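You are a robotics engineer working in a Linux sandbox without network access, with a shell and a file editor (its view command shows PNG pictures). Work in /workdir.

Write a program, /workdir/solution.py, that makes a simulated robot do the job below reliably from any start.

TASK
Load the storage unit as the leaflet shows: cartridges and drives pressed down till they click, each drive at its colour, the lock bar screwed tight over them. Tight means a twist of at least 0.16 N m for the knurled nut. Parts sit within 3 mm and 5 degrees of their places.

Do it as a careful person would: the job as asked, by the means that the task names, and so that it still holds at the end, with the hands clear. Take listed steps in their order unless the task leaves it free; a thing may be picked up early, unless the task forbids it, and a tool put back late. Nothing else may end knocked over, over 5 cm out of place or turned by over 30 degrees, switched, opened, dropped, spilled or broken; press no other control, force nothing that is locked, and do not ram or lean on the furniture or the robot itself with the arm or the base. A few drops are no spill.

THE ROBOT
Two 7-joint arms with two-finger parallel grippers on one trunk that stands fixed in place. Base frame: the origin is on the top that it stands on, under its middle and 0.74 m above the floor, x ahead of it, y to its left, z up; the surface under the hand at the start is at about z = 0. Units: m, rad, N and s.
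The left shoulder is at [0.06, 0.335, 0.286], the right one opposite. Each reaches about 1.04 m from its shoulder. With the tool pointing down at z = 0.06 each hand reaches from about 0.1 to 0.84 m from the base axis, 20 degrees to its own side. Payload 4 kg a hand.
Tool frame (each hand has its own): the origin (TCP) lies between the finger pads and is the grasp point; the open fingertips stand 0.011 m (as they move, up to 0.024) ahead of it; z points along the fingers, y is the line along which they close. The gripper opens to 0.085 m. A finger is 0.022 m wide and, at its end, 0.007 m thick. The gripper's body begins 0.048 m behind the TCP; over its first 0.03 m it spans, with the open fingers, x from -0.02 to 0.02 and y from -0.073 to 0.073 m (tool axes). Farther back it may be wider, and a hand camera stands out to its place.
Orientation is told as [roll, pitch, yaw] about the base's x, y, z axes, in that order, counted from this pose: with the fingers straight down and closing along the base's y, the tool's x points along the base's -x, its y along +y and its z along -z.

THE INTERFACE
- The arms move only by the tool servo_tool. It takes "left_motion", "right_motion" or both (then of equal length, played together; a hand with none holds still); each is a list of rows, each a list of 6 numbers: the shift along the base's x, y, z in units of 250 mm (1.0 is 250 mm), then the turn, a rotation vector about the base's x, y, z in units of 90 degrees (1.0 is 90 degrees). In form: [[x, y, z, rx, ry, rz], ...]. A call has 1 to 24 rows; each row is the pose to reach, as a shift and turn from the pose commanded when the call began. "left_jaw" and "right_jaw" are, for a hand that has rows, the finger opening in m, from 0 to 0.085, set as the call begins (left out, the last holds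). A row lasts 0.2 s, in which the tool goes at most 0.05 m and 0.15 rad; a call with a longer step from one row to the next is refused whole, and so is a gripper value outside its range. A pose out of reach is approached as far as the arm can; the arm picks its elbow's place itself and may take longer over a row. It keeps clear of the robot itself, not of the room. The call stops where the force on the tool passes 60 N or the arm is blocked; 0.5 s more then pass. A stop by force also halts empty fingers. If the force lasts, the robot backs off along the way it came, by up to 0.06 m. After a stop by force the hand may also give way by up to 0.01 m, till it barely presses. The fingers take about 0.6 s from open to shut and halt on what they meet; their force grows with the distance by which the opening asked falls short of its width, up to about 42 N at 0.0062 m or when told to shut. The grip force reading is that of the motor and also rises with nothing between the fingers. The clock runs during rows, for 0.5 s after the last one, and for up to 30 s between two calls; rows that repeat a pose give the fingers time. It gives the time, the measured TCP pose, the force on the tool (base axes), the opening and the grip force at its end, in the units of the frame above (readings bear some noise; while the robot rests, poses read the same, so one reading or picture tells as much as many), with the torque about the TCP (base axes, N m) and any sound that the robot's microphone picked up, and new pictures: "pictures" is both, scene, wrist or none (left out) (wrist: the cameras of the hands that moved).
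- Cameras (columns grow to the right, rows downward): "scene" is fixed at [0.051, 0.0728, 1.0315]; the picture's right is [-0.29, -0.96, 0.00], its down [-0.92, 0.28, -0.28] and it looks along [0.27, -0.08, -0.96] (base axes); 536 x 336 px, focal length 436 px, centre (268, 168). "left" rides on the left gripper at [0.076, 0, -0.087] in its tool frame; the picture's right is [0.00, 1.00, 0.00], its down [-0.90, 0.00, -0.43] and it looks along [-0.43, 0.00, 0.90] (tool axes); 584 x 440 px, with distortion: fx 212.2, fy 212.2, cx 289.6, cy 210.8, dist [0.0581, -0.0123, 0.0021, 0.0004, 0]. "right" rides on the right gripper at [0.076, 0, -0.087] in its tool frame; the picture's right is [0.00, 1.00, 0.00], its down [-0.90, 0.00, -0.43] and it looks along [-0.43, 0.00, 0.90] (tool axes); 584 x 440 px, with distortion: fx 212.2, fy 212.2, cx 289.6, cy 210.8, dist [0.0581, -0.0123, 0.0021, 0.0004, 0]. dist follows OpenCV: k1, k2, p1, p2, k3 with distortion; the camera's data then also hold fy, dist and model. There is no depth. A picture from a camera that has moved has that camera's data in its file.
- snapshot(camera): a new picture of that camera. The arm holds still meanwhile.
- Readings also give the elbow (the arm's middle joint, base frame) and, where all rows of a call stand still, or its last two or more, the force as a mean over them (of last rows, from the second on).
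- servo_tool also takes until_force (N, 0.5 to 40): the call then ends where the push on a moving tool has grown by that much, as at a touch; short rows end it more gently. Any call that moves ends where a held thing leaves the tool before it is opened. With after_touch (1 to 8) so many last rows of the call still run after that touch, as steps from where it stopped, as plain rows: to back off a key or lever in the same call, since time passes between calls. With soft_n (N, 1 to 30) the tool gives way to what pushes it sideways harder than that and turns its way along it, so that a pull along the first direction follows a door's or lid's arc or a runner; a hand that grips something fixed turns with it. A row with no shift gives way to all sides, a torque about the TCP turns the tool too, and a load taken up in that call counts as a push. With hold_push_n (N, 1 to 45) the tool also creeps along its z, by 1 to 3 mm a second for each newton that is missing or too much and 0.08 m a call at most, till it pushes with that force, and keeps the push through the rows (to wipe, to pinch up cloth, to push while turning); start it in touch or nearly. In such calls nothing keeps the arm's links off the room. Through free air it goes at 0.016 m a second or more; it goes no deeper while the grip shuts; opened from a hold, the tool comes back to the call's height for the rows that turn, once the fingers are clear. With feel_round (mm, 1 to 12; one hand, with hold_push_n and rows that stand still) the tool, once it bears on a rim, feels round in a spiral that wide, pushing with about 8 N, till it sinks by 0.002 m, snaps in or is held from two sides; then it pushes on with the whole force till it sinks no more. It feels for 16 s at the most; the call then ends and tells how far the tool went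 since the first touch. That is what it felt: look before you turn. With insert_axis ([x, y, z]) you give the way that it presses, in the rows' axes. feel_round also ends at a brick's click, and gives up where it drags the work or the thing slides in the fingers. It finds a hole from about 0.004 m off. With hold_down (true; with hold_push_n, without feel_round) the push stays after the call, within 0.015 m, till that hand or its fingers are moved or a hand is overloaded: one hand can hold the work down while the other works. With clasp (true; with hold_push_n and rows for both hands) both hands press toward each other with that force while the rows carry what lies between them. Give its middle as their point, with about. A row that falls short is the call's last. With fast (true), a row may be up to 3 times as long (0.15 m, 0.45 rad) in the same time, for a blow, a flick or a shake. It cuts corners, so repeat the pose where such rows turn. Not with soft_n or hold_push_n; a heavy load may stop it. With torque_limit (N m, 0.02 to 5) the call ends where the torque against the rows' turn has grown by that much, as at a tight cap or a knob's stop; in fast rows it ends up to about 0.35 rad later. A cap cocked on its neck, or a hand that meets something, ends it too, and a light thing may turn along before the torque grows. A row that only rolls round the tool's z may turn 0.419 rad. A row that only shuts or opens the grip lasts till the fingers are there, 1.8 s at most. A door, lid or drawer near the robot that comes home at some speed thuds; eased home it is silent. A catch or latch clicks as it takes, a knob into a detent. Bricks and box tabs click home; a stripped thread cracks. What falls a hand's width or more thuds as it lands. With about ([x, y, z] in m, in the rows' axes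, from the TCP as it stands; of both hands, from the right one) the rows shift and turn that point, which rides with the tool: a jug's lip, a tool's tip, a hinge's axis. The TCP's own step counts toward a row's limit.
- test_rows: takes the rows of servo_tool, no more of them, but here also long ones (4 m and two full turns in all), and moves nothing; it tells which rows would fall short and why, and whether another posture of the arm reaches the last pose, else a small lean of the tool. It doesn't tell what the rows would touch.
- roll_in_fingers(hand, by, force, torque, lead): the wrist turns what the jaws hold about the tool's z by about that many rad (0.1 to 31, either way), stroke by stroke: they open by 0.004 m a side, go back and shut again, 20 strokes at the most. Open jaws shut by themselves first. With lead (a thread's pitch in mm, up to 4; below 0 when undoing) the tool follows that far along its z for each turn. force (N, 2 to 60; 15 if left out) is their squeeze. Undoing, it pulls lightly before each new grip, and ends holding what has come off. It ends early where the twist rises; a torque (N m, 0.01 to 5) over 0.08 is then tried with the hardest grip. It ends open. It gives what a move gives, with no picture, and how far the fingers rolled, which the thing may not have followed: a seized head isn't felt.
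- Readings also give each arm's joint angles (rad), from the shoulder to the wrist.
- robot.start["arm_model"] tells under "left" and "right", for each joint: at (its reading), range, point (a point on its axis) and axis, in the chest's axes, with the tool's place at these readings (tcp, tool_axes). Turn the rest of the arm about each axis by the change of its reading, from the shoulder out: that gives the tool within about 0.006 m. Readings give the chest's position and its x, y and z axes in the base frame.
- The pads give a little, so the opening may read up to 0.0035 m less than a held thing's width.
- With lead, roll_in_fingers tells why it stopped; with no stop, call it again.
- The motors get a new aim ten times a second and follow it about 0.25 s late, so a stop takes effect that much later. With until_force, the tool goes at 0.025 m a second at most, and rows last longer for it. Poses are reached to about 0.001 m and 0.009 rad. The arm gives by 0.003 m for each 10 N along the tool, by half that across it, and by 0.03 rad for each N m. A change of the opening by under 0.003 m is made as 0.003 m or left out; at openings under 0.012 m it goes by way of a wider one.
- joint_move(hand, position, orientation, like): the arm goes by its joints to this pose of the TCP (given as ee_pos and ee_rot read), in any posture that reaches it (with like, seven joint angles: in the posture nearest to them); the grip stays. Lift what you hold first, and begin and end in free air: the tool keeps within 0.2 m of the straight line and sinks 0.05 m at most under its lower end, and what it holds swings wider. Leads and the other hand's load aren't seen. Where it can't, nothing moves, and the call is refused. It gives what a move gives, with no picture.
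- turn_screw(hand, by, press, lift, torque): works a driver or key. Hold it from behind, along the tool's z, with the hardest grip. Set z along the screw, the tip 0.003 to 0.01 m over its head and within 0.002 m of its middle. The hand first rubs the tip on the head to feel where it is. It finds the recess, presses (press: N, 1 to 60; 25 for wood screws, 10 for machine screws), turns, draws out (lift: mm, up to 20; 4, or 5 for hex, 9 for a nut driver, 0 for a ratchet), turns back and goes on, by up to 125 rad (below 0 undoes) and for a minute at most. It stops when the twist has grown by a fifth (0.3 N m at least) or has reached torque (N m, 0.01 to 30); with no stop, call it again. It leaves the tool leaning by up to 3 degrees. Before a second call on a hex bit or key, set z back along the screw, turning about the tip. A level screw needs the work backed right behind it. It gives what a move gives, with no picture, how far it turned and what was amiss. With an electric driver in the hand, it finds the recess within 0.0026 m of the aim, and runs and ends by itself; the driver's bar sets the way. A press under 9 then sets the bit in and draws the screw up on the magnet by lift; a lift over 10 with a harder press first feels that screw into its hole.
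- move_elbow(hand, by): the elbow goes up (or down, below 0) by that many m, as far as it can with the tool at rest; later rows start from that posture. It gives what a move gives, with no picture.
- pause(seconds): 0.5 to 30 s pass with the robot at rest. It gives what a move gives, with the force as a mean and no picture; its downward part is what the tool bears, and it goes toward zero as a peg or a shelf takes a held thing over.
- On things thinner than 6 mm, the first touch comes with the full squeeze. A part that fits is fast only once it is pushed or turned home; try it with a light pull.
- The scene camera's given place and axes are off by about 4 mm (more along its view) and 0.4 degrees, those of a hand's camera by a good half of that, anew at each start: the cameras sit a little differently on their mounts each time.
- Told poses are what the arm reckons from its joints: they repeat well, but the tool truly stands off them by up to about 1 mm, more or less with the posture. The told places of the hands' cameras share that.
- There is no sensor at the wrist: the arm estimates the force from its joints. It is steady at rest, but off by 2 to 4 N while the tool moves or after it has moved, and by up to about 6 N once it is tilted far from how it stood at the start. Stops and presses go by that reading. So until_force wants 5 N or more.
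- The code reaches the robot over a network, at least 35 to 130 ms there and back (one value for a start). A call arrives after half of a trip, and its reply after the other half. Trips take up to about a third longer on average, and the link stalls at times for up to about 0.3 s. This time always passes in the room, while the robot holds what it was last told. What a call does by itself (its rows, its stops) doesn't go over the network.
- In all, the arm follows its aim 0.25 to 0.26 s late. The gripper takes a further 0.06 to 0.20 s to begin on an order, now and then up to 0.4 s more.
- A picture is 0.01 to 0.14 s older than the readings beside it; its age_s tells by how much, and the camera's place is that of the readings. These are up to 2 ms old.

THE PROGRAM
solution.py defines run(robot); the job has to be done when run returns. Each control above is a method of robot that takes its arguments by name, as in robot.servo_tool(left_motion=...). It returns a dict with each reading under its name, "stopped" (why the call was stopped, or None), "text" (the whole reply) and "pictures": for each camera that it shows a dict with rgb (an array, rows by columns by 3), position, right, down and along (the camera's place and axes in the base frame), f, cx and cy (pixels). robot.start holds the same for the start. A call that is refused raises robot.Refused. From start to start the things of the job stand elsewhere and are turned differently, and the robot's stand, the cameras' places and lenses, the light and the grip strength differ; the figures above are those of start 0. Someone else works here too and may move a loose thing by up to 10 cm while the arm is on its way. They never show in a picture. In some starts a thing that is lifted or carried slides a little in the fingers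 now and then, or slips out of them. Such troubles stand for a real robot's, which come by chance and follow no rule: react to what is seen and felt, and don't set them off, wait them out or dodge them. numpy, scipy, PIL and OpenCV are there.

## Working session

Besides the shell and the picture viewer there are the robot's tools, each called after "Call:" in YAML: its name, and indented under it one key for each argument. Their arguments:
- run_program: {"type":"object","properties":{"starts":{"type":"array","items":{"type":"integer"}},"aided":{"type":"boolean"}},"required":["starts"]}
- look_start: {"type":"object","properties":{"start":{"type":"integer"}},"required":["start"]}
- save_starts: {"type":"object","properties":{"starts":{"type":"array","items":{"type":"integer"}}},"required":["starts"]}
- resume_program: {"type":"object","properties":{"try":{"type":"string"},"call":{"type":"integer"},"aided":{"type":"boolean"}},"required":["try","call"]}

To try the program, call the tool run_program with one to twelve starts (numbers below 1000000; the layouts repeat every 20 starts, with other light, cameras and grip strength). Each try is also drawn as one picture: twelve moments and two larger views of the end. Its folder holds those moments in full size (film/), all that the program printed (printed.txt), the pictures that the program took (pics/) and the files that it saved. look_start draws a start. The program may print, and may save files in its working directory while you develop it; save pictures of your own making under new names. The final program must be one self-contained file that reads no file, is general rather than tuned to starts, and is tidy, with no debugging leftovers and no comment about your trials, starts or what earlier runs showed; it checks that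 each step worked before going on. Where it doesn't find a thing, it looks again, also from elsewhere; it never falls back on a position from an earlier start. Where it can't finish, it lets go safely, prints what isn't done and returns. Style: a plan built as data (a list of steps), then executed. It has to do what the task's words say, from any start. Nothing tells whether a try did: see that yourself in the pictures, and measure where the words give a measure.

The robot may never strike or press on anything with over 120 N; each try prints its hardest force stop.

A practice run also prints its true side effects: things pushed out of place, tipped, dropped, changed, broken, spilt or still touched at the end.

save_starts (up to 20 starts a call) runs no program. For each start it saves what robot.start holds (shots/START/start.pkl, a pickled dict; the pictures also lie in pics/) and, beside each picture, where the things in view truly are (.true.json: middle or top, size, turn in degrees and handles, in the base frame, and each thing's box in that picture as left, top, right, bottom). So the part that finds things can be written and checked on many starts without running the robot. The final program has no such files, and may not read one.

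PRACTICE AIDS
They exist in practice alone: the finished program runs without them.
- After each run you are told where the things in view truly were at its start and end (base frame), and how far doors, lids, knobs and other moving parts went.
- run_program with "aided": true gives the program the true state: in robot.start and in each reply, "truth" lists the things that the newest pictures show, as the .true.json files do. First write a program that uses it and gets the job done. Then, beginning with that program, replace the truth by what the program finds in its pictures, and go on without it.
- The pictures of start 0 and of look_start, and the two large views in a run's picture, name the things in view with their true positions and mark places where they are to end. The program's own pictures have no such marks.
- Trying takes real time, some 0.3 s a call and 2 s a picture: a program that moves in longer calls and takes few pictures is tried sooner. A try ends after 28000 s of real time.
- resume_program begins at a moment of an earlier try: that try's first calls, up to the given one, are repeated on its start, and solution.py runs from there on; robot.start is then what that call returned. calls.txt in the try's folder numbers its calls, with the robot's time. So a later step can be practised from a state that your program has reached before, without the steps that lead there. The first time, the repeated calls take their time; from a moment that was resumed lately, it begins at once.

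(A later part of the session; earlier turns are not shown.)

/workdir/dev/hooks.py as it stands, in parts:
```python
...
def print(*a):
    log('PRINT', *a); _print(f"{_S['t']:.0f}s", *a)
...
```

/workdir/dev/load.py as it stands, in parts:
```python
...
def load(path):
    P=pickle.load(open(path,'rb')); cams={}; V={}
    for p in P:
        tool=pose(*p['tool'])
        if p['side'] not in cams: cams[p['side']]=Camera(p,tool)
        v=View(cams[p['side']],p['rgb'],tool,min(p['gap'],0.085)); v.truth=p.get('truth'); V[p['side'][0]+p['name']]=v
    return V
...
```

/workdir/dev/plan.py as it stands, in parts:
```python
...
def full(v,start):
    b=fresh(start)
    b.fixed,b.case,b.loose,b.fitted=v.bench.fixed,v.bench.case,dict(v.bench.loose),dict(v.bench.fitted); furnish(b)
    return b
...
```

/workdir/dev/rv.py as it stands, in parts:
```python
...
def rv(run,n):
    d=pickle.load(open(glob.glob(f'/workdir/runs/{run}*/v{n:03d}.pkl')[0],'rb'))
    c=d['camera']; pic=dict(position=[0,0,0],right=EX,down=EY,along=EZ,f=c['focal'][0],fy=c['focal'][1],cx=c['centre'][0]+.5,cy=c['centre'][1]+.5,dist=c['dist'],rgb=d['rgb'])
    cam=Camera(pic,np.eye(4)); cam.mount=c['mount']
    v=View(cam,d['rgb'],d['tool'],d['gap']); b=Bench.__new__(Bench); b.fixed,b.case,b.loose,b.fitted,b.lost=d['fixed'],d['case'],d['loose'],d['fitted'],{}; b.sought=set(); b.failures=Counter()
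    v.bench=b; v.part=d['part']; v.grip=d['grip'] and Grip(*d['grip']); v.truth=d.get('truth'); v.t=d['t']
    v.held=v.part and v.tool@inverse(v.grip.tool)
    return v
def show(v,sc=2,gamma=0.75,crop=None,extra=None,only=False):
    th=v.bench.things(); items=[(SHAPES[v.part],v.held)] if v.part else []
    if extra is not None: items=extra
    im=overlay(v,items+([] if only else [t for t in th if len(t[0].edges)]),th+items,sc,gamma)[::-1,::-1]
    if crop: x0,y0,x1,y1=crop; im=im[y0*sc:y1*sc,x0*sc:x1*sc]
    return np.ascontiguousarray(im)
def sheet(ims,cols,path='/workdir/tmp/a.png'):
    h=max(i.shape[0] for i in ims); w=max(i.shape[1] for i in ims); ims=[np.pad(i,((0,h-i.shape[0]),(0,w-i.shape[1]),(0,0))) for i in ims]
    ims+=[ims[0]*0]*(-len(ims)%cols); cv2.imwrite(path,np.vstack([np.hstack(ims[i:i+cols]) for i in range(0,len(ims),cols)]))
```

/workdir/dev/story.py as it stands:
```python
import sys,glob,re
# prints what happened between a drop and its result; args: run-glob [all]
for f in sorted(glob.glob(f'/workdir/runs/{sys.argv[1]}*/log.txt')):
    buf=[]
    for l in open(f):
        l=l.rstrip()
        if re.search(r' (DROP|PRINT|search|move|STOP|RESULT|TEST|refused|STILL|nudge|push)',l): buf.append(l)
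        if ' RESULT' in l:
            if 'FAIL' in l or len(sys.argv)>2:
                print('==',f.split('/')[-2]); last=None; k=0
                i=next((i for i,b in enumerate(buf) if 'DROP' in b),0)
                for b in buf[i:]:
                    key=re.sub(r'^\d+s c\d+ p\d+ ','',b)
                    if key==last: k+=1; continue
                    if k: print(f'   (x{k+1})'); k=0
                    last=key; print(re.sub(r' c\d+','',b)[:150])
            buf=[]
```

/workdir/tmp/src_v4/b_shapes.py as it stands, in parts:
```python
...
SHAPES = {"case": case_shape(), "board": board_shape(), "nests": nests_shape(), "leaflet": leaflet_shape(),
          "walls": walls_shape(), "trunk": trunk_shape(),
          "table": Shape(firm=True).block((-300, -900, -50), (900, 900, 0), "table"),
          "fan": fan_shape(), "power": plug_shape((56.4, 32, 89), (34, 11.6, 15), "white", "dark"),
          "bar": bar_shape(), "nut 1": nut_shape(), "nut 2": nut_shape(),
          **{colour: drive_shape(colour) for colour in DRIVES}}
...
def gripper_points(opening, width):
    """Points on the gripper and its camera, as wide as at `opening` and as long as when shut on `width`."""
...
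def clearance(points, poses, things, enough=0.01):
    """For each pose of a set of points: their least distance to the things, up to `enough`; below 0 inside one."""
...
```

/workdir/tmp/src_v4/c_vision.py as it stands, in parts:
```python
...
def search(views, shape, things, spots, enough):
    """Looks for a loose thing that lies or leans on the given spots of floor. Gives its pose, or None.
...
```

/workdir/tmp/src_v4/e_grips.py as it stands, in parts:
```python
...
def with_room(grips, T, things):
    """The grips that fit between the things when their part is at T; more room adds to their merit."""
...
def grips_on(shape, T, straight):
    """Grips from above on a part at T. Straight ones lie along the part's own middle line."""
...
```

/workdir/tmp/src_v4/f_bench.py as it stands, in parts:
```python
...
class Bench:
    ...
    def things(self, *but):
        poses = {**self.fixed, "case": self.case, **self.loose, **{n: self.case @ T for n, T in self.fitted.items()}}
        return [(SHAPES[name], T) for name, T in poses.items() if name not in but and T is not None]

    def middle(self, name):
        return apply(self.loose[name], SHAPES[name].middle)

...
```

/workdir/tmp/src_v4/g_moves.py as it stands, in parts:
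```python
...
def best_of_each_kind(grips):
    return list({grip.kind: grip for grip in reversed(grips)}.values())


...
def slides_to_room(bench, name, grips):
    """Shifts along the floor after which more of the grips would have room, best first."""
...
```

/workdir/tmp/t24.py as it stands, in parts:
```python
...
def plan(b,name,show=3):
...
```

Call:
run_program:
  starts: [152,153,154,155,156,157,158,159,160,161,162,163]
  aided: true

```text
start 152: the program ran to its end; ended at 1172 s after 626 calls; force stops 0; side effects: none; picture: runs/019_start152/film.png
truly, at the start (base frame, m): lock bar middle [0.23, -0.2, 0.02], turned -90.0 degrees; green drive caddy middle [0.305, 0.236, 0.064], turned -90.0 degrees; red drive caddy middle [0.305, 0.34, 0.064], turned -90.0 degrees; blue drive caddy middle [0.305, 0.184, 0.064], turned -90.0 degrees; yellow drive caddy middle [0.305, 0.288, 0.064], turned -90.0 degrees; fan cartridge middle [0.418, -0.15, 0.019], turned 92.0 degrees; power cartridge middle [0.331, -0.309, 0.022], turned 15.0 degrees; knurled nut middle [0.151, 0.096, 0.013], turned 138.0 degrees; knurled nut middle [0.14, 0.272, 0.011], turned -123.0 degrees; storage case middle [0.305, 0.02, 0.078], turned -90.0 degrees; storage unit leaflet middle [0.58, 0.02, 0.133], turned -90.0 degrees; beige job board middle [0.305, 0.02, 0.008], turned -90.0 degrees
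truly, at the end (base frame, m): lock bar middle [0.23, -0.2, 0.02], turned -90.0 degrees; green drive caddy middle [0.305, 0.056, 0.074], turned -90.0 degrees; red drive caddy middle [0.305, 0.032, 0.074], turned -90.0 degrees; blue drive caddy middle [0.441, 0.098, 0.014], turned -36.0 degrees; yellow drive caddy middle [0.305, 0.288, 0.064], turned -90.0 degrees; fan cartridge middle [0.305, 0.112, 0.068], turned -90.0 degrees; power cartridge middle [0.305, -0.072, 0.068], turned -90.0 degrees; knurled nut middle [0.151, 0.096, 0.013], turned 138.0 degrees; knurled nut middle [0.14, 0.272, 0.011], turned -123.0 degrees; storage unit leaflet middle [0.586, 0.02, 0.133], turned -90.0 degrees; storage case middle [0.305, 0.02, 0.078], turned -90.0 degrees; beige job board middle [0.305, 0.02, 0.008], turned -90.0 degrees
power:ok fan*:ok green*:ok red*:ok blue*:FAIL

start 153: the program ran to its end; ended at 1387 s after 806 calls; force stops 0; side effects: store yellow was dropped, not set down; store power was dropped, not set down; store blue was dropped, not set down; store bar was dropped, not set down; picture: runs/019_start153/film.png
truly, at the start (base frame, m): lock bar middle [0.28, -0.25, 0.02], turned -90.0 degrees; green drive caddy middle [0.355, 0.186, 0.064], turned -90.0 degrees; red drive caddy middle [0.355, 0.29, 0.064], turned -90.0 degrees; blue drive caddy middle [0.355, 0.134, 0.064], turned -90.0 degrees; yellow drive caddy middle [0.355, 0.238, 0.064], turned -90.0 degrees; fan cartridge middle [0.455, -0.1, 0.019], turned 69.0 degrees; power cartridge middle [0.39, -0.3, 0.058], turned -90.0 degrees; knurled nut middle [0.261, 0.133, 0.013], turned -142.0 degrees; knurled nut middle [0.121, 0.111, 0.007], turned -14.0 degrees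; storage case middle [0.355, -0.03, 0.078], turned -90.0 degrees; storage unit leaflet middle [0.63, -0.03, 0.133], turned -90.0 degrees; beige job board middle [0.355, -0.03, 0.008], turned -90.0 degrees
truly, at the end (base frame, m): lock bar middle [0.355, -0.03, 0.138], turned -90.0 degrees; green drive caddy middle [0.355, 0.006, 0.074], turned 90.0 degrees; red drive caddy middle [0.355, -0.018, 0.074], turned -90.0 degrees; blue drive caddy middle [0.355, -0.042, 0.074], turned -90.0 degrees; yellow drive caddy middle [0.355, -0.066, 0.074], turned -90.0 degrees; fan cartridge middle [0.355, 0.062, 0.068], turned -90.0 degrees; power cartridge middle [0.355, -0.122, 0.068], turned -90.0 degrees; knurled nut middle [0.355, 0.03, 0.154], turned 112.0 degrees; knurled nut middle [0.355, -0.09, 0.154], turned -66.0 degrees; storage case middle [0.355, -0.03, 0.078], turned -90.0 degrees; beige job board middle [0.355, -0.03, 0.008], turned -90.0 degrees; storage unit leaflet middle [0.63, -0.03, 0.133], turned -90.0 degrees
power*:ok fan:ok green*:ok red*:ok blue*:ok yellow*:ok bar*:ok nut 1:ok nut 2*:ok

start 154: the program ran to its end; ended at 1840 s after 1023 calls; force stops 0; side effects: store power was dropped, not set down; store red was dropped, not set down; store blue was dropped, not set down; store fan was dropped, not set down; picture: runs/019_start154/film.png
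truly, at the start (base frame, m): lock bar middle [0.28, -0.3, 0.02], turned -90.0 degrees; green drive caddy middle [0.355, 0.136, 0.064], turned -90.0 degrees; red drive caddy middle [0.355, 0.24, 0.064], turned -90.0 degrees; blue drive caddy middle [0.355, 0.084, 0.064], turned -90.0 degrees; yellow drive caddy middle [0.355, 0.188, 0.064], turned -90.0 degrees; fan cartridge middle [0.357, -0.225, 0.058], turned 88.0 degrees; power cartridge middle [0.455, -0.328, 0.022], turned -134.0 degrees; knurled nut middle [0.122, -0.089, 0.007], turned 110.0 degrees; knurled nut middle [0.18, 0.055, 0.007], turned -45.0 degrees; storage unit leaflet middle [0.63, -0.08, 0.133], turned -90.0 degrees; storage case middle [0.355, -0.08, 0.078], turned -90.0 degrees; beige job board middle [0.355, -0.08, 0.008], turned -90.0 degrees
truly, at the end (base frame, m): lock bar middle [0.356, -0.08, 0.138], turned -90.0 degrees; green drive caddy middle [0.355, -0.044, 0.074], turned -90.0 degrees; red drive caddy middle [0.355, -0.068, 0.074], turned -90.0 degrees; blue drive caddy middle [0.355, -0.092, 0.074], turned -90.0 degrees; yellow drive caddy middle [0.355, -0.116, 0.074], turned -90.0 degrees; fan cartridge middle [0.355, 0.012, 0.068], turned 90.0 degrees; power cartridge middle [0.355, -0.172, 0.068], turned 90.0 degrees; knurled nut middle [0.355, -0.02, 0.154], turned 35.0 degrees; knurled nut middle [0.355, -0.14, 0.154], turned -67.0 degrees; storage case middle [0.355, -0.08, 0.078], turned -90.0 degrees; beige job board middle [0.355, -0.08, 0.008], turned -90.0 degrees; storage unit leaflet middle [0.63, -0.08, 0.133], turned -90.0 degrees
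power*:ok fan*:ok green:ok red*:ok blue*:ok yellow:ok bar*:ok nut 1*:ok nut 2*:ok

start 155: the program ran to its end; ended at 2111 s after 1116 calls; force stops 0; side effects: store red was dropped, not set down; store bar was dropped, not set down; store fan was dropped, not set down; store green was dropped, not set down; store power was dropped, not set down; store yellow was dropped, not set down; picture: runs/019_start155/film.png
truly, at the start (base frame, m): lock bar middle [0.28, -0.35, 0.02], turned -90.0 degrees; green drive caddy middle [0.355, 0.086, 0.064], turned -90.0 degrees; red drive caddy middle [0.355, 0.19, 0.064], turned -90.0 degrees; blue drive caddy middle [0.355, 0.034, 0.064], turned -90.0 degrees; yellow drive caddy middle [0.355, 0.138, 0.064], turned -90.0 degrees; fan cartridge middle [0.446, -0.334, 0.058], turned 142.0 degrees; power cartridge middle [0.399, -0.458, 0.022], turned 6.0 degrees; knurled nut middle [0.19, -0.048, 0.011], turned 91.0 degrees; knurled nut middle [0.238, -0.273, 0.013], turned 163.0 degrees; storage unit leaflet middle [0.63, -0.13, 0.133], turned -90.0 degrees; storage case middle [0.355, -0.13, 0.078], turned -90.0 degrees; beige job board middle [0.355, -0.13, 0.008], turned -90.0 degrees
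truly, at the end (base frame, m): lock bar middle [0.355, -0.13, 0.138], turned -90.0 degrees; green drive caddy middle [0.355, -0.094, 0.074], turned -90.0 degrees; red drive caddy middle [0.355, -0.118, 0.074], turned -90.0 degrees; blue drive caddy middle [0.355, -0.142, 0.074], turned -90.0 degrees; yellow drive caddy middle [0.355, -0.166, 0.074], turned 90.0 degrees; fan cartridge middle [0.355, -0.038, 0.068], turned 90.0 degrees; power cartridge middle [0.355, -0.222, 0.068], turned 90.0 degrees; knurled nut middle [0.355, -0.19, 0.154], turned -157.0 degrees; knurled nut middle [0.355, -0.07, 0.154], turned 75.0 degrees; storage case middle [0.355, -0.13, 0.078], turned -90.0 degrees; beige job board middle [0.355, -0.13, 0.008], turned -90.0 degrees; storage unit leaflet middle [0.63, -0.13, 0.133], turned -90.0 degrees
power*:ok fan*:ok green*:ok red*:ok blue*:ok yellow*:ok bar*:ok nut 1*:ok nut 2*:ok

start 156: the program ran to its end; ended at 1908 s after 1076 calls; force stops 0; side effects: none; picture: runs/019_start156/film.png
truly, at the start (base frame, m): lock bar middle [0.23, -0.3, 0.02], turned -90.0 degrees; green drive caddy middle [0.305, 0.136, 0.064], turned -90.0 degrees; red drive caddy middle [0.305, 0.24, 0.064], turned -90.0 degrees; blue drive caddy middle [0.305, 0.084, 0.064], turned -90.0 degrees; yellow drive caddy middle [0.305, 0.188, 0.064], turned -90.0 degrees; fan cartridge middle [0.404, -0.197, 0.02], turned 53.0 degrees; power cartridge middle [0.34, -0.35, 0.058], turned -90.0 degrees; knurled nut middle [0.183, -0.007, 0.013], turned -97.0 degrees; knurled nut middle [0.154, 0.095, 0.013], turned -175.0 degrees; storage unit leaflet middle [0.582, -0.116, 0.133], turned -89.0 degrees; storage case middle [0.305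, -0.08, 0.078], turned -90.0 degrees; beige job board middle [0.305, -0.08, 0.008], turned -90.0 degrees
truly, at the end (base frame, m): lock bar middle [0.305, -0.079, 0.138], turned -90.0 degrees; green drive caddy middle [0.305, -0.044, 0.074], turned -90.0 degrees; red drive caddy middle [0.305, -0.068, 0.074], turned -90.0 degrees; blue drive caddy middle [0.305, -0.092, 0.074], turned -90.0 degrees; yellow drive caddy middle [0.305, -0.116, 0.074], turned -90.0 degrees; fan cartridge middle [0.305, 0.012, 0.068], turned 90.0 degrees; power cartridge middle [0.305, -0.172, 0.068], turned -90.0 degrees; knurled nut middle [0.305, -0.02, 0.154], turned 166.0 degrees; knurled nut middle [0.305, -0.14, 0.154], turned 175.0 degrees; storage case middle [0.305, -0.08, 0.078], turned -90.0 degrees; beige job board middle [0.305, -0.08, 0.008], turned -90.0 degrees; storage unit leaflet middle [0.582, -0.116, 0.133], turned -89.0 degrees
power:ok fan*:ok green*:ok red*:ok blue*:ok yellow*:ok bar*:ok nut 1*:ok nut 2*:ok

start 157: the program ran to its end; ended at 1481 s after 862 calls; force stops 0; side effects: none; picture: runs/019_start157/film.png
truly, at the start (base frame, m): lock bar middle [0.28, -0.3, 0.02], turned -90.0 degrees; green drive caddy middle [0.355, 0.136, 0.064], turned -90.0 degrees; red drive caddy middle [0.355, 0.24, 0.064], turned -90.0 degrees; blue drive caddy middle [0.355, 0.084, 0.064], turned -90.0 degrees; yellow drive caddy middle [0.355, 0.188, 0.064], turned -90.0 degrees; fan cartridge middle [0.39, -0.26, 0.058], turned -90.0 degrees; power cartridge middle [0.366, -0.406, 0.022], turned 175.0 degrees; knurled nut middle [0.268, -0.137, 0.013], turned -49.0 degrees; knurled nut middle [0.267, -0.064, 0.013], turned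 -119.0 degrees; storage case middle [0.355, -0.08, 0.078], turned -90.0 degrees; storage unit leaflet middle [0.632, -0.097, 0.133], turned -90.0 degrees; beige job board middle [0.355, -0.08, 0.008], turned -90.0 degrees
truly, at the end (base frame, m): lock bar middle [0.356, -0.079, 0.138], turned -90.0 degrees; green drive caddy middle [0.355, -0.044, 0.074], turned -90.0 degrees; red drive caddy middle [0.355, -0.068, 0.074], turned -90.0 degrees; blue drive caddy middle [0.355, -0.092, 0.074], turned -90.0 degrees; yellow drive caddy middle [0.355, -0.116, 0.074], turned -90.0 degrees; fan cartridge middle [0.355, 0.012, 0.068], turned -90.0 degrees; power cartridge middle [0.355, -0.172, 0.068], turned 90.0 degrees; knurled nut middle [0.355, -0.02, 0.154], turned -68.0 degrees; knurled nut middle [0.355, -0.14, 0.154], turned 144.0 degrees; storage case middle [0.355, -0.08, 0.078], turned -90.0 degrees; beige job board middle [0.355, -0.08, 0.008], turned -90.0 degrees; storage unit leaflet middle [0.632, -0.097, 0.133], turned -90.0 degrees
power*:ok fan*:ok green:ok red:ok blue*:ok yellow*:ok bar*:ok nut 1*:ok nut 2:ok

start 158: the program ran to its end; ended at 1441 s after 833 calls; force stops 0; side effects: none; picture: runs/019_start158/film.png
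truly, at the start (base frame, m): lock bar middle [0.28, -0.2, 0.02], turned -90.0 degrees; green drive caddy middle [0.355, 0.236, 0.064], turned -90.0 degrees; red drive caddy middle [0.355, 0.34, 0.064], turned -90.0 degrees; blue drive caddy middle [0.355, 0.184, 0.064], turned -90.0 degrees; yellow drive caddy middle [0.355, 0.288, 0.064], turned -90.0 degrees; fan cartridge middle [0.463, -0.135, 0.019], turned 80.0 degrees; power cartridge middle [0.465, -0.225, 0.022], turned 105.0 degrees; knurled nut middle [0.291, 0.237, 0.013], turned 77.0 degrees; knurled nut middle [0.219, 0.139, 0.013], turned 57.0 degrees; storage case middle [0.355, 0.02, 0.078], turned -90.0 degrees; storage unit leaflet middle [0.63, 0.02, 0.133], turned -90.0 degrees; beige job board middle [0.355, 0.02, 0.008], turned -90.0 degrees
truly, at the end (base frame, m): lock bar middle [0.355, 0.021, 0.138], turned 90.0 degrees; green drive caddy middle [0.355, 0.056, 0.074], turned -90.0 degrees; red drive caddy middle [0.355, 0.032, 0.074], turned -90.0 degrees; blue drive caddy middle [0.355, 0.008, 0.074], turned -90.0 degrees; yellow drive caddy middle [0.355, -0.016, 0.074], turned -90.0 degrees; fan cartridge middle [0.355, 0.112, 0.068], turned 90.0 degrees; power cartridge middle [0.355, -0.072, 0.068], turned -90.0 degrees; knurled nut middle [0.355, -0.04, 0.154], turned 23.0 degrees; knurled nut middle [0.355, 0.08, 0.154], turned -56.0 degrees; storage case middle [0.355, 0.02, 0.078], turned -90.0 degrees; beige job board middle [0.355, 0.02, 0.008], turned -90.0 degrees; storage unit leaflet middle [0.63, 0.02, 0.133], turned -90.0 degrees
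power*:ok fan*:ok green*:ok red:ok blue:ok yellow:ok bar*:ok nut 1*:ok nut 2*:ok

start 159: the program ran to its end; ended at 1841 s after 964 calls; force stops 0; side effects: store green was dropped, not set down; store power was dropped, not set down; store blue was dropped, not set down; picture: runs/019_start159/film.png
truly, at the start (base frame, m): lock bar middle [0.28, -0.25, 0.02], turned -90.0 degrees; green drive caddy middle [0.355, 0.186, 0.064], turned -90.0 degrees; red drive caddy middle [0.355, 0.29, 0.064], turned -90.0 degrees; blue drive caddy middle [0.355, 0.134, 0.064], turned -90.0 degrees; yellow drive caddy middle [0.355, 0.238, 0.064], turned -90.0 degrees; fan cartridge middle [0.464, -0.192, 0.019], turned -56.0 degrees; power cartridge middle [0.458, -0.328, 0.022], turned -78.0 degrees; knurled nut middle [0.232, -0.023, 0.013], turned 178.0 degrees; knurled nut middle [0.226, 0.104, 0.013], turned 171.0 degrees; storage case middle [0.355, -0.03, 0.078], turned -90.0 degrees; storage unit leaflet middle [0.63, -0.03, 0.133], turned -90.0 degrees; beige job board middle [0.355, -0.03, 0.008], turned -90.0 degrees
truly, at the end (base frame, m): lock bar middle [0.355, -0.03, 0.138], turned -90.0 degrees; green drive caddy middle [0.355, 0.006, 0.074], turned -90.0 degrees; red drive caddy middle [0.355, -0.018, 0.074], turned -90.0 degrees; blue drive caddy middle [0.355, -0.042, 0.074], turned -90.0 degrees; yellow drive caddy middle [0.355, -0.066, 0.074], turned -90.0 degrees; fan cartridge middle [0.355, 0.062, 0.068], turned 90.0 degrees; power cartridge middle [0.355, -0.122, 0.068], turned 90.0 degrees; knurled nut middle [0.355, 0.03, 0.154], turned -110.0 degrees; knurled nut middle [0.355, -0.09, 0.154], turned 158.0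 degrees; storage case middle [0.355, -0.03, 0.078], turned -90.0 degrees; beige job board middle [0.355, -0.03, 0.008], turned -90.0 degrees; storage unit leaflet middle [0.63, -0.03, 0.133], turned -90.0 degrees
power*:ok fan*:ok green*:ok red*:ok blue*:ok yellow:ok bar*:ok nut 1*:ok nut 2:ok

start 160: the program ran to its end; ended at 1532 s after 877 calls; force stops 0; side effects: store yellow was dropped, not set down; store green was dropped, not set down; store fan was dropped, not set down; picture: runs/019_start160/film.png
truly, at the start (base frame, m): lock bar middle [0.28, -0.25, 0.02], turned -90.0 degrees; green drive caddy middle [0.355, 0.186, 0.064], turned -90.0 degrees; red drive caddy middle [0.355, 0.29, 0.064], turned -90.0 degrees; blue drive caddy middle [0.355, 0.134, 0.064], turned -90.0 degrees; yellow drive caddy middle [0.355, 0.238, 0.064], turned -90.0 degrees; fan cartridge middle [0.45, -0.128, 0.019], turned -77.0 degrees; power cartridge middle [0.458, -0.287, 0.022], turned -54.0 degrees; knurled nut middle [0.214, 0.111, 0.013], turned -146.0 degrees; knurled nut middle [0.156, 0.144, 0.007], turned 46.0 degrees; storage case middle [0.355, -0.03, 0.078], turned -90.0 degrees; storage unit leaflet middle [0.63, -0.03, 0.133], turned -90.0 degrees; beige job board middle [0.355, -0.03, 0.008], turned -90.0 degrees
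truly, at the end (base frame, m): lock bar middle [0.356, -0.029, 0.138], turned -90.0 degrees; green drive caddy middle [0.355, 0.006, 0.074], turned -90.0 degrees; red drive caddy middle [0.355, -0.018, 0.074], turned -90.0 degrees; blue drive caddy middle [0.355, -0.042, 0.074], turned -90.0 degrees; yellow drive caddy middle [0.355, -0.066, 0.074], turned -90.0 degrees; fan cartridge middle [0.355, 0.062, 0.068], turned 90.0 degrees; power cartridge middle [0.355, -0.122, 0.068], turned 90.0 degrees; knurled nut middle [0.355, 0.03, 0.154], turned -76.0 degrees; knurled nut middle [0.355, -0.09, 0.154], turned -157.0 degrees; storage case middle [0.355, -0.03, 0.078], turned -90.0 degrees; beige job board middle [0.355, -0.03, 0.008], turned -90.0 degrees; storage unit leaflet middle [0.63, -0.03, 0.133], turned -90.0 degrees
power:ok fan*:ok green*:ok red*:ok blue*:ok yellow*:ok bar:ok nut 1*:ok nut 2*:ok

start 161: the program ran to its end; ended at 1752 s after 1028 calls; force stops 0; side effects: none; picture: runs/019_start161/film.png
truly, at the start (base frame, m): lock bar middle [0.28, -0.25, 0.02], turned -90.0 degrees; green drive caddy middle [0.355, 0.186, 0.064], turned -90.0 degrees; red drive caddy middle [0.355, 0.29, 0.064], turned -90.0 degrees; blue drive caddy middle [0.355, 0.134, 0.064], turned -90.0 degrees; yellow drive caddy middle [0.355, 0.238, 0.064], turned -90.0 degrees; fan cartridge middle [0.452, -0.142, 0.019], turned -85.0 degrees; power cartridge middle [0.457, -0.324, 0.022], turned -81.0 degrees; knurled nut middle [0.269, 0.276, 0.013], turned -107.0 degrees; knurled nut middle [0.227, 0.083, 0.013], turned -36.0 degrees; storage case middle [0.355, -0.03, 0.078], turned -90.0 degrees; beige job board middle [0.355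, -0.03, 0.008], turned -90.0 degrees; storage unit leaflet middle [0.63, -0.03, 0.133], turned -90.0 degrees
truly, at the end (base frame, m): lock bar middle [0.356, -0.029, 0.138], turned -90.0 degrees; green drive caddy middle [0.355, 0.006, 0.074], turned -90.0 degrees; red drive caddy middle [0.355, -0.018, 0.074], turned -90.0 degrees; blue drive caddy middle [0.355, -0.042, 0.074], turned -90.0 degrees; yellow drive caddy middle [0.355, -0.066, 0.074], turned -90.0 degrees; fan cartridge middle [0.355, 0.062, 0.068], turned 90.0 degrees; power cartridge middle [0.355, -0.122, 0.068], turned 90.0 degrees; knurled nut middle [0.355, -0.09, 0.154], turned -5.0 degrees; knurled nut middle [0.355, 0.03, 0.154], turned -30.0 degrees; storage case middle [0.355, -0.03, 0.078], turned -90.0 degrees; beige job board middle [0.355, -0.03, 0.008], turned -90.0 degrees; storage unit leaflet middle [0.63, -0.03, 0.133], turned -90.0 degrees
power:ok fan*:ok green*:ok red*:ok blue*:ok yellow*:ok bar:ok nut 1:ok nut 2*:ok

start 162: the program ran to its end; ended at 1631 s after 948 calls; force stops 0; side effects: store power was dropped, not set down; store fan was dropped, not set down; store bar was dropped, not set down; store yellow was dropped, not set down; picture: runs/019_start162/film.png
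truly, at the start (base frame, m): lock bar middle [0.28, -0.25, 0.02], turned -90.0 degrees; green drive caddy middle [0.355, 0.186, 0.064], turned -90.0 degrees; red drive caddy middle [0.355, 0.29, 0.064], turned -90.0 degrees; blue drive caddy middle [0.355, 0.134, 0.064], turned -90.0 degrees; yellow drive caddy middle [0.355, 0.238, 0.064], turned -90.0 degrees; fan cartridge middle [0.466, -0.153, 0.019], turned 33.0 degrees; power cartridge middle [0.46, -0.308, 0.022], turned -79.0 degrees; knurled nut middle [0.233, -0.112, 0.013], turned -166.0 degrees; knurled nut middle [0.225, 0.03, 0.013], turned -109.0 degrees; storage case middle [0.355, -0.03, 0.078], turned -90.0 degrees; storage unit leaflet middle [0.63, -0.03, 0.133], turned -90.0 degrees; beige job board middle [0.355, -0.03, 0.008], turned -90.0 degrees
truly, at the end (base frame, m): lock bar middle [0.355, -0.03, 0.138], turned -90.0 degrees; green drive caddy middle [0.355, 0.006, 0.074], turned -90.0 degrees; red drive caddy middle [0.355, -0.018, 0.074], turned -90.0 degrees; blue drive caddy middle [0.355, -0.042, 0.074], turned -90.0 degrees; yellow drive caddy middle [0.355, -0.066, 0.074], turned 90.0 degrees; fan cartridge middle [0.355, 0.062, 0.068], turned -90.0 degrees; power cartridge middle [0.355, -0.122, 0.068], turned -90.0 degrees; knurled nut middle [0.355, -0.09, 0.154], turned -172.0 degrees; knurled nut middle [0.355, 0.03, 0.154], turned -54.0 degrees; storage case middle [0.355, -0.03, 0.078], turned -90.0 degrees; beige job board middle [0.355, -0.03, 0.008], turned -90.0 degrees; storage unit leaflet middle [0.646, -0.027, 0.133], turned -90.0 degrees
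power*:ok fan*:ok green:ok red:ok blue*:ok yellow*:ok bar*:ok nut 1*:ok nut 2*:ok

start 163: the program ran to its end; ended at 1741 s after 952 calls; force stops 0; side effects: store yellow was dropped, not set down; store power was dropped, not set down; store green was dropped, not set down; store blue was dropped, not set down; store red was dropped, not set down; store fan was dropped, not set down; picture: runs/019_start163/film.png
truly, at the start (base frame, m): lock bar middle [0.28, -0.2, 0.02], turned -90.0 degrees; green drive caddy middle [0.355, 0.236, 0.064], turned -90.0 degrees; red drive caddy middle [0.355, 0.34, 0.064], turned -90.0 degrees; blue drive caddy middle [0.355, 0.184, 0.064], turned -90.0 degrees; yellow drive caddy middle [0.355, 0.288, 0.064], turned -90.0 degrees; fan cartridge middle [0.39, -0.16, 0.058], turned -90.0 degrees; power cartridge middle [0.334, -0.271, 0.058], turned 24.0 degrees; knurled nut middle [0.287, 0.169, 0.013], turned 155.0 degrees; knurled nut middle [0.284, 0.328, 0.013], turned -171.0 degrees; storage case middle [0.355, 0.02, 0.078], turned -90.0 degrees; beige job board middle [0.355, 0.02, 0.008], turned -90.0 degrees; storage unit leaflet middle [0.63, 0.02, 0.133], turned -90.0 degrees
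truly, at the end (base frame, m): lock bar middle [0.356, 0.021, 0.138], turned -90.0 degrees; green drive caddy middle [0.355, 0.056, 0.074], turned -90.0 degrees; red drive caddy middle [0.355, 0.032, 0.074], turned -90.0 degrees; blue drive caddy middle [0.355, 0.008, 0.074], turned -90.0 degrees; yellow drive caddy middle [0.355, -0.016, 0.074], turned -90.0 degrees; fan cartridge middle [0.355, 0.112, 0.068], turned 90.0 degrees; power cartridge middle [0.355, -0.072, 0.068], turned 90.0 degrees; knurled nut middle [0.355, 0.08, 0.154], turned 31.0 degrees; knurled nut middle [0.355, -0.04, 0.154], turned -165.0 degrees; storage case middle [0.355, 0.02, 0.078], turned -90.0 degrees; beige job board middle [0.355, 0.02, 0.008], turned -90.0 degrees; storage unit leaflet middle [0.63, 0.02, 0.133], turned -90.0 degrees
power*:ok fan*:ok green*:ok red*:ok blue*:ok yellow*:ok bar*:ok nut 1*:ok nut 2*:ok
```

```bash
cd /workdir; sort -k2 -n tmp/mem.log | tail -1; python3 dev/story.py 019 | cut -c1-170; echo; grep -h DROP runs/019*/log.txt | wc -l; grep -E "PRINT|STOP|elbow|TEST|refused|shoved|SHORT" runs/019*/log.txt | grep -v "slipped out" | sed 's/runs.019_start//; s/.log.txt//' | cut -c1-200
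```

```text
15:54:29 1773 2211
== 019_start152
887s p75 DROP blue 13 18 [0.305 0.047 0.276]
887s p75 PRINT blue: it slipped out of the fingers
937s p81 search blue [[0.441 0.100 0.014] 90.0]
937s p81 PRINT blue: there is no way to take it as it lies
995s p87 search blue [[0.441 0.099 0.013] 90.0]
995s p87 PRINT blue: there is no way to take it as it lies
1052s p93 search blue [[0.441 0.099 0.014] 90.0]
1052s p93 PRINT blue: there is no way to take it as it lies
1110s p99 search blue [[0.441 0.099 0.014] 90.0]
1110s p99 PRINT blue: there is no way to take it as it lies
1167s p105 search blue [[0.441 0.099 0.014] 90.0]
1167s p105 PRINT blue: there is no way to take it as it lies
1167s p105 RESULT blue*:FAIL [[[0.441 0.098 0.014] 90]]

82
152:937s c442 p81 PRINT blue: there is no way to take it as it lies
152:995s c466 p87 PRINT blue: there is no way to take it as it lies
152:1052s c490 p93 PRINT blue: there is no way to take it as it lies
152:1110s c514 p99 PRINT blue: there is no way to take it as it lies
152:1167s c538 p105 PRINT blue: there is no way to take it as it lies
154:1129s c566 p102 shoved False [-36.8 -3.3 0.000] [-37.5 -7.9 -6.9]
154:1453s c717 p130 refused it found no way there; nothing moved
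154:1526s c748 p135 STOP stopped in row 3 (right hand): the held thing left the tool; the commanded pose is now the measured one [0.233 -0.047 0.060] [0.155 -0.092 0.620] [-1.9 -1.8 -2.3]
154:1612s c783 p143 STOP stopped in row 3 (right hand): the held thing left the tool; the commanded pose is now the measured one [0.233 -0.047 0.059] [0.157 -0.088 0.616] [-1.3 -2.5 -3.2]
154:1612s c783 p143 PRINT nut 2: the right hand was stopped on its way
154:1690s c817 p151 STOP stopped in row 2 (right hand): the held thing left the tool; the commanded pose is now the measured one [0.234 -0.049 0.060] [0.160 -0.089 0.616] [-3.3 -2.9 -2.0]
155:1089s c519 p96 refused it found no way there; nothing moved
155:1089s c519 p96 refused it found no way there; nothing moved
155:1115s c529 p98 STOP stopped in row 2 (left hand): the held thing left the tool; the commanded pose is now the measured one [0.191 -0.190 0.047] [0.032 0.008 0.555] [1.7 -1.6 -0.900]
155:1116s c530 p98 STOP stopped in row 1 (left hand): the held thing left the tool; the commanded pose is now the measured one [0.191 -0.189 0.076] [0.039 0.025 0.575] [1.3 -1.8 -0.400]
155:1806s c835 p155 STOP stopped in row 5 (right hand): the held thing left the tool; the commanded pose is now the measured one [0.226 0.054 0.050] [-0.009 0.017 0.513] [-0.800 -1.6 4.5]
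156:272s c110 p22 STOP stopped in row 2 (right hand): the held thing left the tool; the commanded pose is now the measured one [0.420 -0.177 0.091] [0.285 -0.215 0.623] [-0.300 0.900 -0.600]
156:754s c345 p65 STOP stopped in row 7 (left hand): the held thing left the tool; the commanded pose is now the measured one [0.304 0.239 0.221] [0.065 0.343 0.706] [0.100 -0.800 -0.900]
156:1146s c539 p100 STOP stopped in row 5 (right hand): the held thing left the tool; the commanded pose is now the measured one [0.407 -0.461 0.230] [0.148 -0.371 0.695] [-0.200 0.100 0.200]
156:1395s c668 p124 STOP stopped in row 4 (left hand): the held thing left the tool; the commanded pose is now the measured one [0.424 0.301 0.103] [0.244 0.348 0.664] [0.800 -0.500 -1.3]
158:1047s c546 p98 STOP stopped in row 3 (right hand): it sank and bears again, or is held from two sides; the commanded pose is now the measured one [0.356 0.020 0.162] [0.299 -0.248 0.623] [-1.1 -2.
159:205s c78 p17 STOP stopped in row 16 (right hand): the held thing left the tool; the commanded pose is now the measured one [0.457 -0.387 0.120] [0.273 -0.100 0.567] [5.1 0.500 -1.3]
159:1503s c698 p126 refused it found no way there; nothing moved
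159:1503s c698 p126 refused it found no way there; nothing moved
159:1503s c698 p126 refused it found no way there; nothing moved
159:1503s c698 p126 refused it found no way there; nothing moved
159:1503s c698 p126 refused it found no way there; nothing moved
159:1503s c698 p126 refused it found no way there; nothing moved
159:1503s c698 p126 refused it found no way there; nothing moved
159:1503s c698 p126 refused it found no way there; nothing moved
159:1607s c729 p131 STOP stopped in row 2 (right hand): the held thing left the tool; the commanded pose is now the measured one [0.236 0.044 0.060] [0.150 -0.047 0.584] [1.9 -0.500 -0.400]
160:1448s c712 p127 refused it found no way there; nothing moved
160:1448s c712 p127 refused it found no way there; nothing moved
160:1448s c712 p127 refused it found no way there; nothing moved
160:1448s c712 p127 refused it found no way there; nothing moved
160:1448s c712 p127 refused it found no way there; nothing moved
160:1448s c712 p127 refused it found no way there; nothing moved
160:1448s c712 p127 refused it found no way there; nothing moved
160:1448s c712 p127 refused it found no way there; nothing moved
160:1448s c712 p127 refused it found no way there; nothing moved
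160:1448s c712 p127 refused it found no way there; nothing moved
161:284s c130 p25 STOP stopped in row 11 (right hand): the held thing left the tool; the commanded pose is now the measured one [0.447 -0.310 0.152] [0.237 -0.266 0.662] [2.0 1.0 0.700]
161:376s c176 p35 STOP stopped in row 10 (right hand): the held thing left the tool; the commanded pose is now the measured one [0.455 -0.410 0.268] [0.166 -0.361 0.692] [0.300 -0.200 0.100]
161:376s c176 p35 PRINT fan: the robot refused: row 1 steps farther than a row can; nothing moved
161:437s c207 p42 STOP stopped in row 7 (right hand): the held thing left the tool; the commanded pose is now the measured one [0.420 -0.237 0.277] [0.139 -0.328 0.699] [1.2 -1.8 1.1]
161:662s c325 p64 STOP stopped in row 5 (left hand): the held thing left the tool; the commanded pose is now the measured one [0.361 0.182 0.233] [0.122 0.309 0.702] [0.000 -0.700 -1.5]
161:1096s c554 p105 STOP stopped in row 4 (left hand): the held thing left the tool; the commanded pose is now the measured one [0.354 0.136 0.207] [0.142 0.287 0.696] [0.500 1.0 -2.3]
161:1194s c593 p113 STOP stopped in row 6 (right hand): the held thing left the tool; the commanded pose is now the measured one [0.355 0.097 0.278] [0.163 -0.262 0.688] [0.300 -1.3 -0.200]
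162:346s c156 p32 refused it found no way there; nothing moved
162:1324s c686 p121 shoved False [-50.9 50.9 0.000] [-51.2 51.8 0.019]
163:550s c234 p45 TEST left hand would fall short: row 2 (row 2: the arm would meet the robot's body; short by 0.015 m and 0.0 rad; another posture of the arm reaches the last pose)
163:551s c235 p45 TEST left hand would fall short: row 2 (row 2: the arm would meet the robot's body; short by 0.015 m and 0.0 rad; another posture of the arm reaches the last pose)
163:553s c236 p45 TEST left hand would fall short: row 2 (row 2: the arm would meet the robot's body; short by 0.015 m and 0.0 rad; another posture of the arm reaches the last pose)
163:554s c237 p45 TEST left hand would fall short: row 2 (row 2: the arm would meet the robot's body; short by 0.015 m and 0.0 rad; another posture of the arm reaches the last pose)
163:581s c239 p45 TEST right hand would fall short: row 2 (row 2: the arm would meet the robot's body; short by 0.022 m and 0.0 rad; another posture of the arm reaches the last pose)
163:582s c240 p45 TEST right hand would fall short: row 2 (row 2: the arm would meet the robot's body; short by 0.022 m and 0.0 rad; another posture of the arm reaches the last pose)
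163:584s c241 p45 TEST right hand would fall short: row 2 (row 2: the arm would meet the robot's body; short by 0.022 m and 0.0 rad; another posture of the arm reaches the last pose)
163:585s c242 p45 TEST right hand would fall short: row 2 (row 2: the arm would meet the robot's body; short by 0.022 m and 0.0 rad; another posture of the arm reaches the last pose)
163:586s c243 p45 TEST right hand would fall short: row 2 (row 2: the arm would meet the robot's body; short by 0.022 m and 0.0 rad; another posture of the arm reaches the last pose)
163:588s c244 p45 TEST right hand would fall short: row 2 (row 2: the arm would meet the robot's body; short by 0.022 m and 0.0 rad; another posture of the arm reaches the last pose)
163:589s c245 p45 TEST right hand would fall short: row 2 (row 2: the arm would meet the robot's body; short by 0.022 m and 0.0 rad; another posture of the arm reaches the last pose)
163:590s c246 p45 TEST right hand would fall short: row 2 (row 2: the arm would meet the robot's body; short by 0.022 m and 0.0 rad; another posture of the arm reaches the last pose)
163:592s c247 p45 TEST right hand would fall short: row 2 (row 2: the arm would meet the robot's body; short by 0.022 m and 0.0 rad; another posture of the arm reaches the last pose)
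163:1421s c674 p117 PRINT nut 1: there is no way to take it as it lies
```

```bash
cd /workdir; w(){ awk -v A=$2 -v B=$3 '{t=$1+0} t>=A && t<=B' runs/019_start$1/log.txt | grep -vE " (guess|case|aim) " | sed -E 's/ c[0-9]+//' | cut -c1-170; }; w 154 1400 1800; echo; w 155 1060 1200
```

```text
1419s p130 search nut 2 [[0.266 -0.064 0.013] 180.0]
1419s p130 refresh nut 2 2 [-0.003 -0.024 0.000] 180.0 0.898 0.984 True
1453s p130 refused it found no way there; nothing moved
1468s p130 move nut 2 left set down [[0.231 -0.066 0.018] 90.0] [0 -120] 1.1 0.038 [-16.8 0.000 -10.0] lift 0.100
1473s p132 refresh nut 2 2 [-0.449 0.372 -0.000] 180.0 0.683 0.613 True
1479s p132 reach False [0.254 0.360 0.003]
1481s p132 gap 22.4 23.6
1490s p133 hold nut 2 [-0.187 0.045 1.1] [0.001 -3.8 0.003] 0.556
1495s p133 set down [-0.170 0.228 -0.078]
1516s p133 move nut 2 right set down [[0.232 0.082 0.009] 25.0] [22 75] 1.3 0.038 [-22.4 6.0 18.2] lift 0.075
1519s p135 refresh nut 2 2 [-1.9 -0.130 0.001] 90.0 0.926 1.0 True
1524s p135 reach False [0.757 -0.182 0.614]
1525s p135 gap 20.5 23.6
1526s p135 STOP stopped in row 3 (right hand): the held thing left the tool; the commanded pose is now the measured one [0.233 -0.047 0.060] [0.155 -0.092 0.620] [-1.9 -1
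1526s p135 PRINT nut 2: it slipped out of the fingers
1554s p138 in place nut 2 [0.017 -0.039 9.0] 0.014 0.247 -0.581
1581s p141 search nut 2 [[0.232 -0.061 0.018] 90.0]
1581s p141 refresh nut 2 3 [0.000 0.004 0.000] 90.0 0.825 0.866 True
1602s p141 move nut 2 right set down [[0.232 0.082 0.009] 25.0] [14 75] 1.2 0.038 [-6.0 22.4 18.2] lift 0.075
1605s p143 refresh nut 2 2 [-0.320 0.394 0.000] 90.0 0.945 0.976 True
1610s p143 reach False [0.302 0.177 0.040]
1612s p143 gap 20.9 23.6
1612s p143 STOP stopped in row 3 (right hand): the held thing left the tool; the commanded pose is now the measured one [0.233 -0.047 0.059] [0.157 -0.088 0.616] [-1.3 -2
1612s p143 PRINT nut 2: the right hand was stopped on its way
1642s p146 in place nut 2 [-0.069 -0.007 16.4] 0.002 0.265 -0.669
1670s p149 search nut 2 [[0.233 -0.062 0.018] 90.0]
1670s p149 refresh nut 2 3 [-0.016 0.014 -0.000] 90.0 0.870 0.835 True
1680s p149 move nut 2 right set down [[0.232 0.082 0.009] 25.0] [14 75] 1.2 0.038 [-6.0 22.4 18.2] lift 0.075
1683s p151 refresh nut 2 2 [0.018 0.292 0.000] 90.0 0.918 1.0 True
1687s p151 reach False [-0.376 -0.125 0.171]
1689s p151 gap 20.0 23.6
1690s p151 STOP stopped in row 2 (right hand): the held thing left the tool; the commanded pose is now the measured one [0.234 -0.049 0.060] [0.160 -0.089 0.616] [-3.3 -2
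1690s p151 PRINT nut 2: it slipped out of the fingers
1719s p154 in place nut 2 [0.029 0.015 16.4] 0.009 0.242 -0.676
1747s p157 search nut 2 [[0.232 -0.063 0.018] 90.0]
1747s p157 refresh nut 2 3 [-0.003 0.005 0.000] 90.0 0.853 0.882 True
1765s p157 move nut 2 left set down [[0.233 -0.062 0.009] 25.0] [11 -60] 1.2 0.038 [6.4 23.9 17.3] lift 0.107
1769s p159 refresh nut 2 2 [-0.306 0.546 0.000] 90.0 0.695 0.698 True
1775s p159 reach False [-0.123 -0.700 0.165]
1776s p159 gap 22.9 23.6
1782s p160 hold nut 2 [-2.3 0.019 1.6] [-0.001 1.7 0.002] 0.591
1788s p160 set down [-0.178 0.381 -0.590]

1060s p95 hold blue [-0.382 -0.166 -0.258] [0.118 -0.351 0.004] 0.938
1067s p95 lowered [0.659 -12.1 16.3] thud
1081s p96 pressed 30 -0.213 [thudsnap ]
1082s p96 RESULT blue*:ok [[[0.355 -0.142 0.074] 0]]
1089s p96 refused it found no way there; nothing moved
1089s p96 refused it found no way there; nothing moved
1103s p96 move yellow left set down [[0.234 0.050 0.006] 0.000] [1 -45] 1.8 0.085 [0.000 14.1 60.4] lift 0.131
1107s p98 refresh nut 1 2 [2.3 -1.0 0.000] 0.000 0.980 0.987 True
1107s p98 refresh yellow 2 [2.1 -1.2 0.395] 90.0 0.794 0.741 True
1113s p98 reach False [0.735 -0.126 0.385]
1114s p98 gap 74.5 73.8
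1115s p98 STOP stopped in row 2 (left hand): the held thing left the tool; the commanded pose is now the measured one [0.191 -0.190 0.047] [0.032 0.008 0.555] [1.7 -1.6 -
1115s p98 PRINT yellow: it slipped out of the fingers
1116s p98 STOP stopped in row 1 (left hand): the held thing left the tool; the commanded pose is now the measured one [0.191 -0.189 0.076] [0.039 0.025 0.575] [1.3 -1.8 -
1151s p101 in place yellow [-0.056 0.340 -5.8] 0.356 0.248 -0.963
1175s p104 refresh nut 1 3 [-1.9 0.532 -0.000] 0.000 0.983 0.987 True
1175s p104 refresh nut 2 3 [-0.620 -0.982 -0.275] 35.7 0.948 0.926 False
1175s p104 search yellow [[0.190 -0.190 0.013] 95.8]
1175s p104 refresh nut 1 3 [-0.003 0.001 0.000] 0.000 0.983 0.987 True
1175s p104 refresh nut 2 3 [-0.004 -0.006 -0.007] 35.7 0.948 0.936 False
1175s p104 refresh yellow 3 [0.015 0.001 -0.068] 95.9 0.832 0.742 False
```

```bash
cd /workdir; export OMP_NUM_THREADS=1; cat > tmp/t38.py <<'P'
exec(open('/workdir/dev/rv.py').read())
for run in ('019_start162','019_start152'):
    last=None
    for f in sorted(glob.glob(f'runs/{run}/v*.pkl')):
        d=pickle.load(open(f,'rb')); t=d['truth']; t=t['things'] if isinstance(t,dict) else t
        c=[x['centre'] for x in t or [] if 'leaflet' in x['name']]
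        if c and c!=last: print(run,f[-7:-4],round(d['t']),c); last=c
P
python3 tmp/t38.py
```

```text
019_start162 001 8 [[0.63, -0.03, 0.133]]
019_start162 082 889 [[0.646, -0.027, 0.133]]
019_start152 001 19 [[0.58, 0.02, 0.133]]
019_start152 031 389 [[0.582, 0.02, 0.133]]
019_start152 076 895 [[0.586, 0.02, 0.133]]
```

```bash
cd /workdir; export OMP_NUM_THREADS=1; grep -h " gap " runs/019*/log.txt runs/013*/log.txt | awk '{printf "%s %.0f\n",$6,($5-$6)*2}' | sort -n -k1 -k2 | uniq -c | awk '{a[$2]=a[$2]" "$3/2":"$1} END{for(k in a)print k,a[k]}' | sort -n
cat > tmp/t39.py <<'P'
exec(open('/workdir/dev/plan.py').read())
v=rv('019_start152',82); b=full(v,152); 
vs=[rv('019_start152',n) for n in (79,80,81)]
b.search('blue',vs,np.array([0.44,0.1,0]),0.1); print(b.middle('blue'),b.loose['blue'])
pickle.dump(b.loose['blue'],open('tmp/blue152.pkl','wb'))
sheet([show(x,1,extra=[(SHAPES['blue'],b.loose['blue'])],only=True) for x in vs],3)
name='blue'; shape=SHAPES[name]; T=b.loose[name]
every=grips_on(shape,T,False); grips=with_room(every,T,b.things(name)); print(len(every),len(grips),[g.kind for g in best_of_each_kind(grips)])
print(slides_to_room(b,name,best_of_each_kind(every)))
P
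python3 tmp/t39.py
```

```text
14.0  0:2
15.0  0:2 0:1
22.0  0:7 0:25
23.6  -3.5:1 -3:1 -2.5:2 -1.5:12 -1:21 -0.5:14 0:7 0:9 0.5:18
26.0  0:1 0:1 0.5:1 1:1
32.0  0:1 1:1
34.0  0:1 0:5
44.1  0:2
56.4  -0.5:55 0:4 0:4
62.0  0:20 0:48 0.5:1
73.8  0:95 0.5:61
[0.441 0.1   0.014] [[ 0.981 -0.    -0.195  0.452]
 [-0.195 -0.    -0.981  0.157]
 [ 0.     1.    -0.     0.014]
 [ 0.     0.     0.     1.   ]]
1814 0 []
[]
```

View /workdir/tmp/a.png

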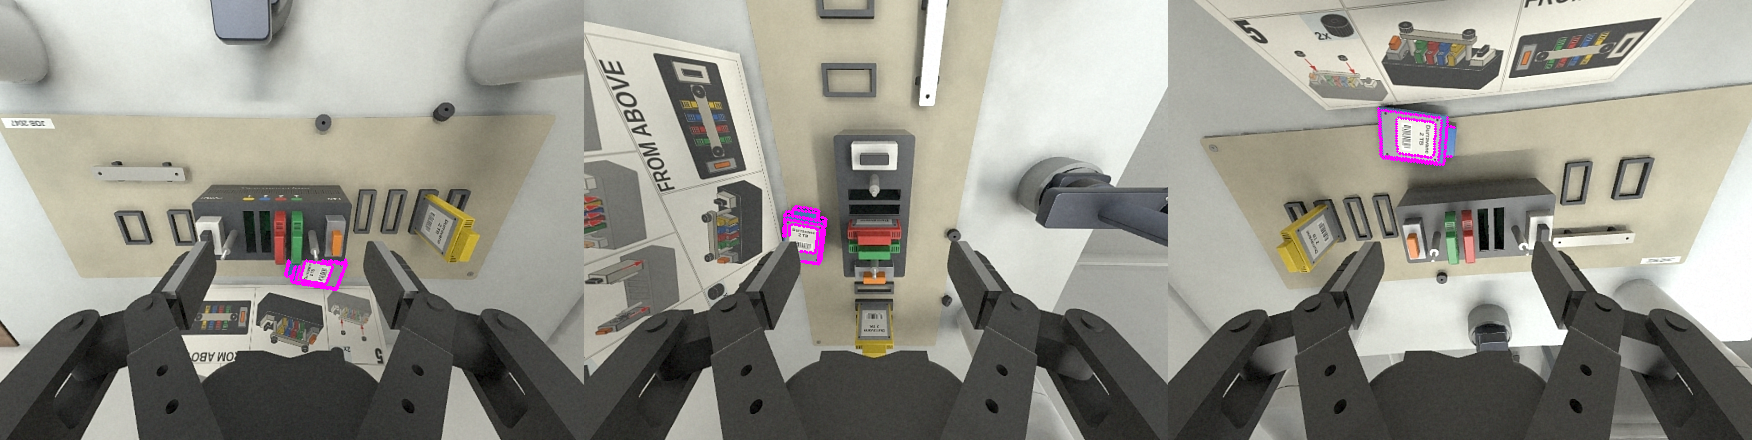

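```bash
cd /workdir; export OMP_NUM_THREADS=1; cat > tmp/t39.py <<'P'
exec(open('/workdir/dev/plan.py').read())
v=rv('019_start152',82); b=full(v,152); 
name='blue'; shape=SHAPES[name]; T=b.loose[name]=pickle.load(open('tmp/blue152.pkl','rb'))
print(b.fixed['board'][:3,3],b.case[:3,3],b.loose.keys())
every=grips_on(shape,T,False)
names=[n for n in {**b.fixed,'case':0,**b.loose,**b.fitted} if n!=name]
best={}
for g in every:
    c=[clearance(gripper_points(g.opening,g.width),T@g.tool,[t])[0] for t in b.things(name)]
    if min(c)>best.get(g.kind,(-9,))[0]: best[g.kind]=(min(c),names[np.argmin(c)],round(g.merit,2))
for k,x in best.items(): print(k,round(x[0]*1e3,1),x[1:])
P
python3 tmp/t39.py
```

```text
[0.305 0.022 0.   ] [ 0.305  0.021 -0.   ] dict_keys(['bar', 'yellow', 'nut 1', 'nut 2', 'blue'])
(0, 90) -0.7 ('leaflet', np.float64(0.96))
(1, -90) -0.7 ('leaflet', np.float64(0.96))
(0, 105) -4.1 ('leaflet', np.float64(0.9))
(1, -105) -4.1 ('leaflet', np.float64(0.9))
(0, 75) -0.4 ('case', np.float64(0.97))
(1, -75) -0.4 ('case', np.float64(0.97))
(0, 135) -13.1 ('leaflet', np.float64(0.86))
(1, -45) -5.3 ('leaflet', np.float64(0.98))
(0, 120) -9.2 ('leaflet', np.float64(0.94))
(1, -60) -2.1 ('case', np.float64(1.03))
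(1, -30) -6.8 ('leaflet', np.float64(0.93))
(0, 150) -18.8 ('leaflet', np.float64(0.91))
(5, -60) -3.5 ('case', np.float64(0.66))
(4, 75) 1.2 ('case', np.float64(0.55))
(5, -75) 1.2 ('case', np.float64(0.55))
(5, -30) -7.0 ('case', np.float64(0.48))
(5, -45) -6.3 ('case', np.float64(0.56))
```

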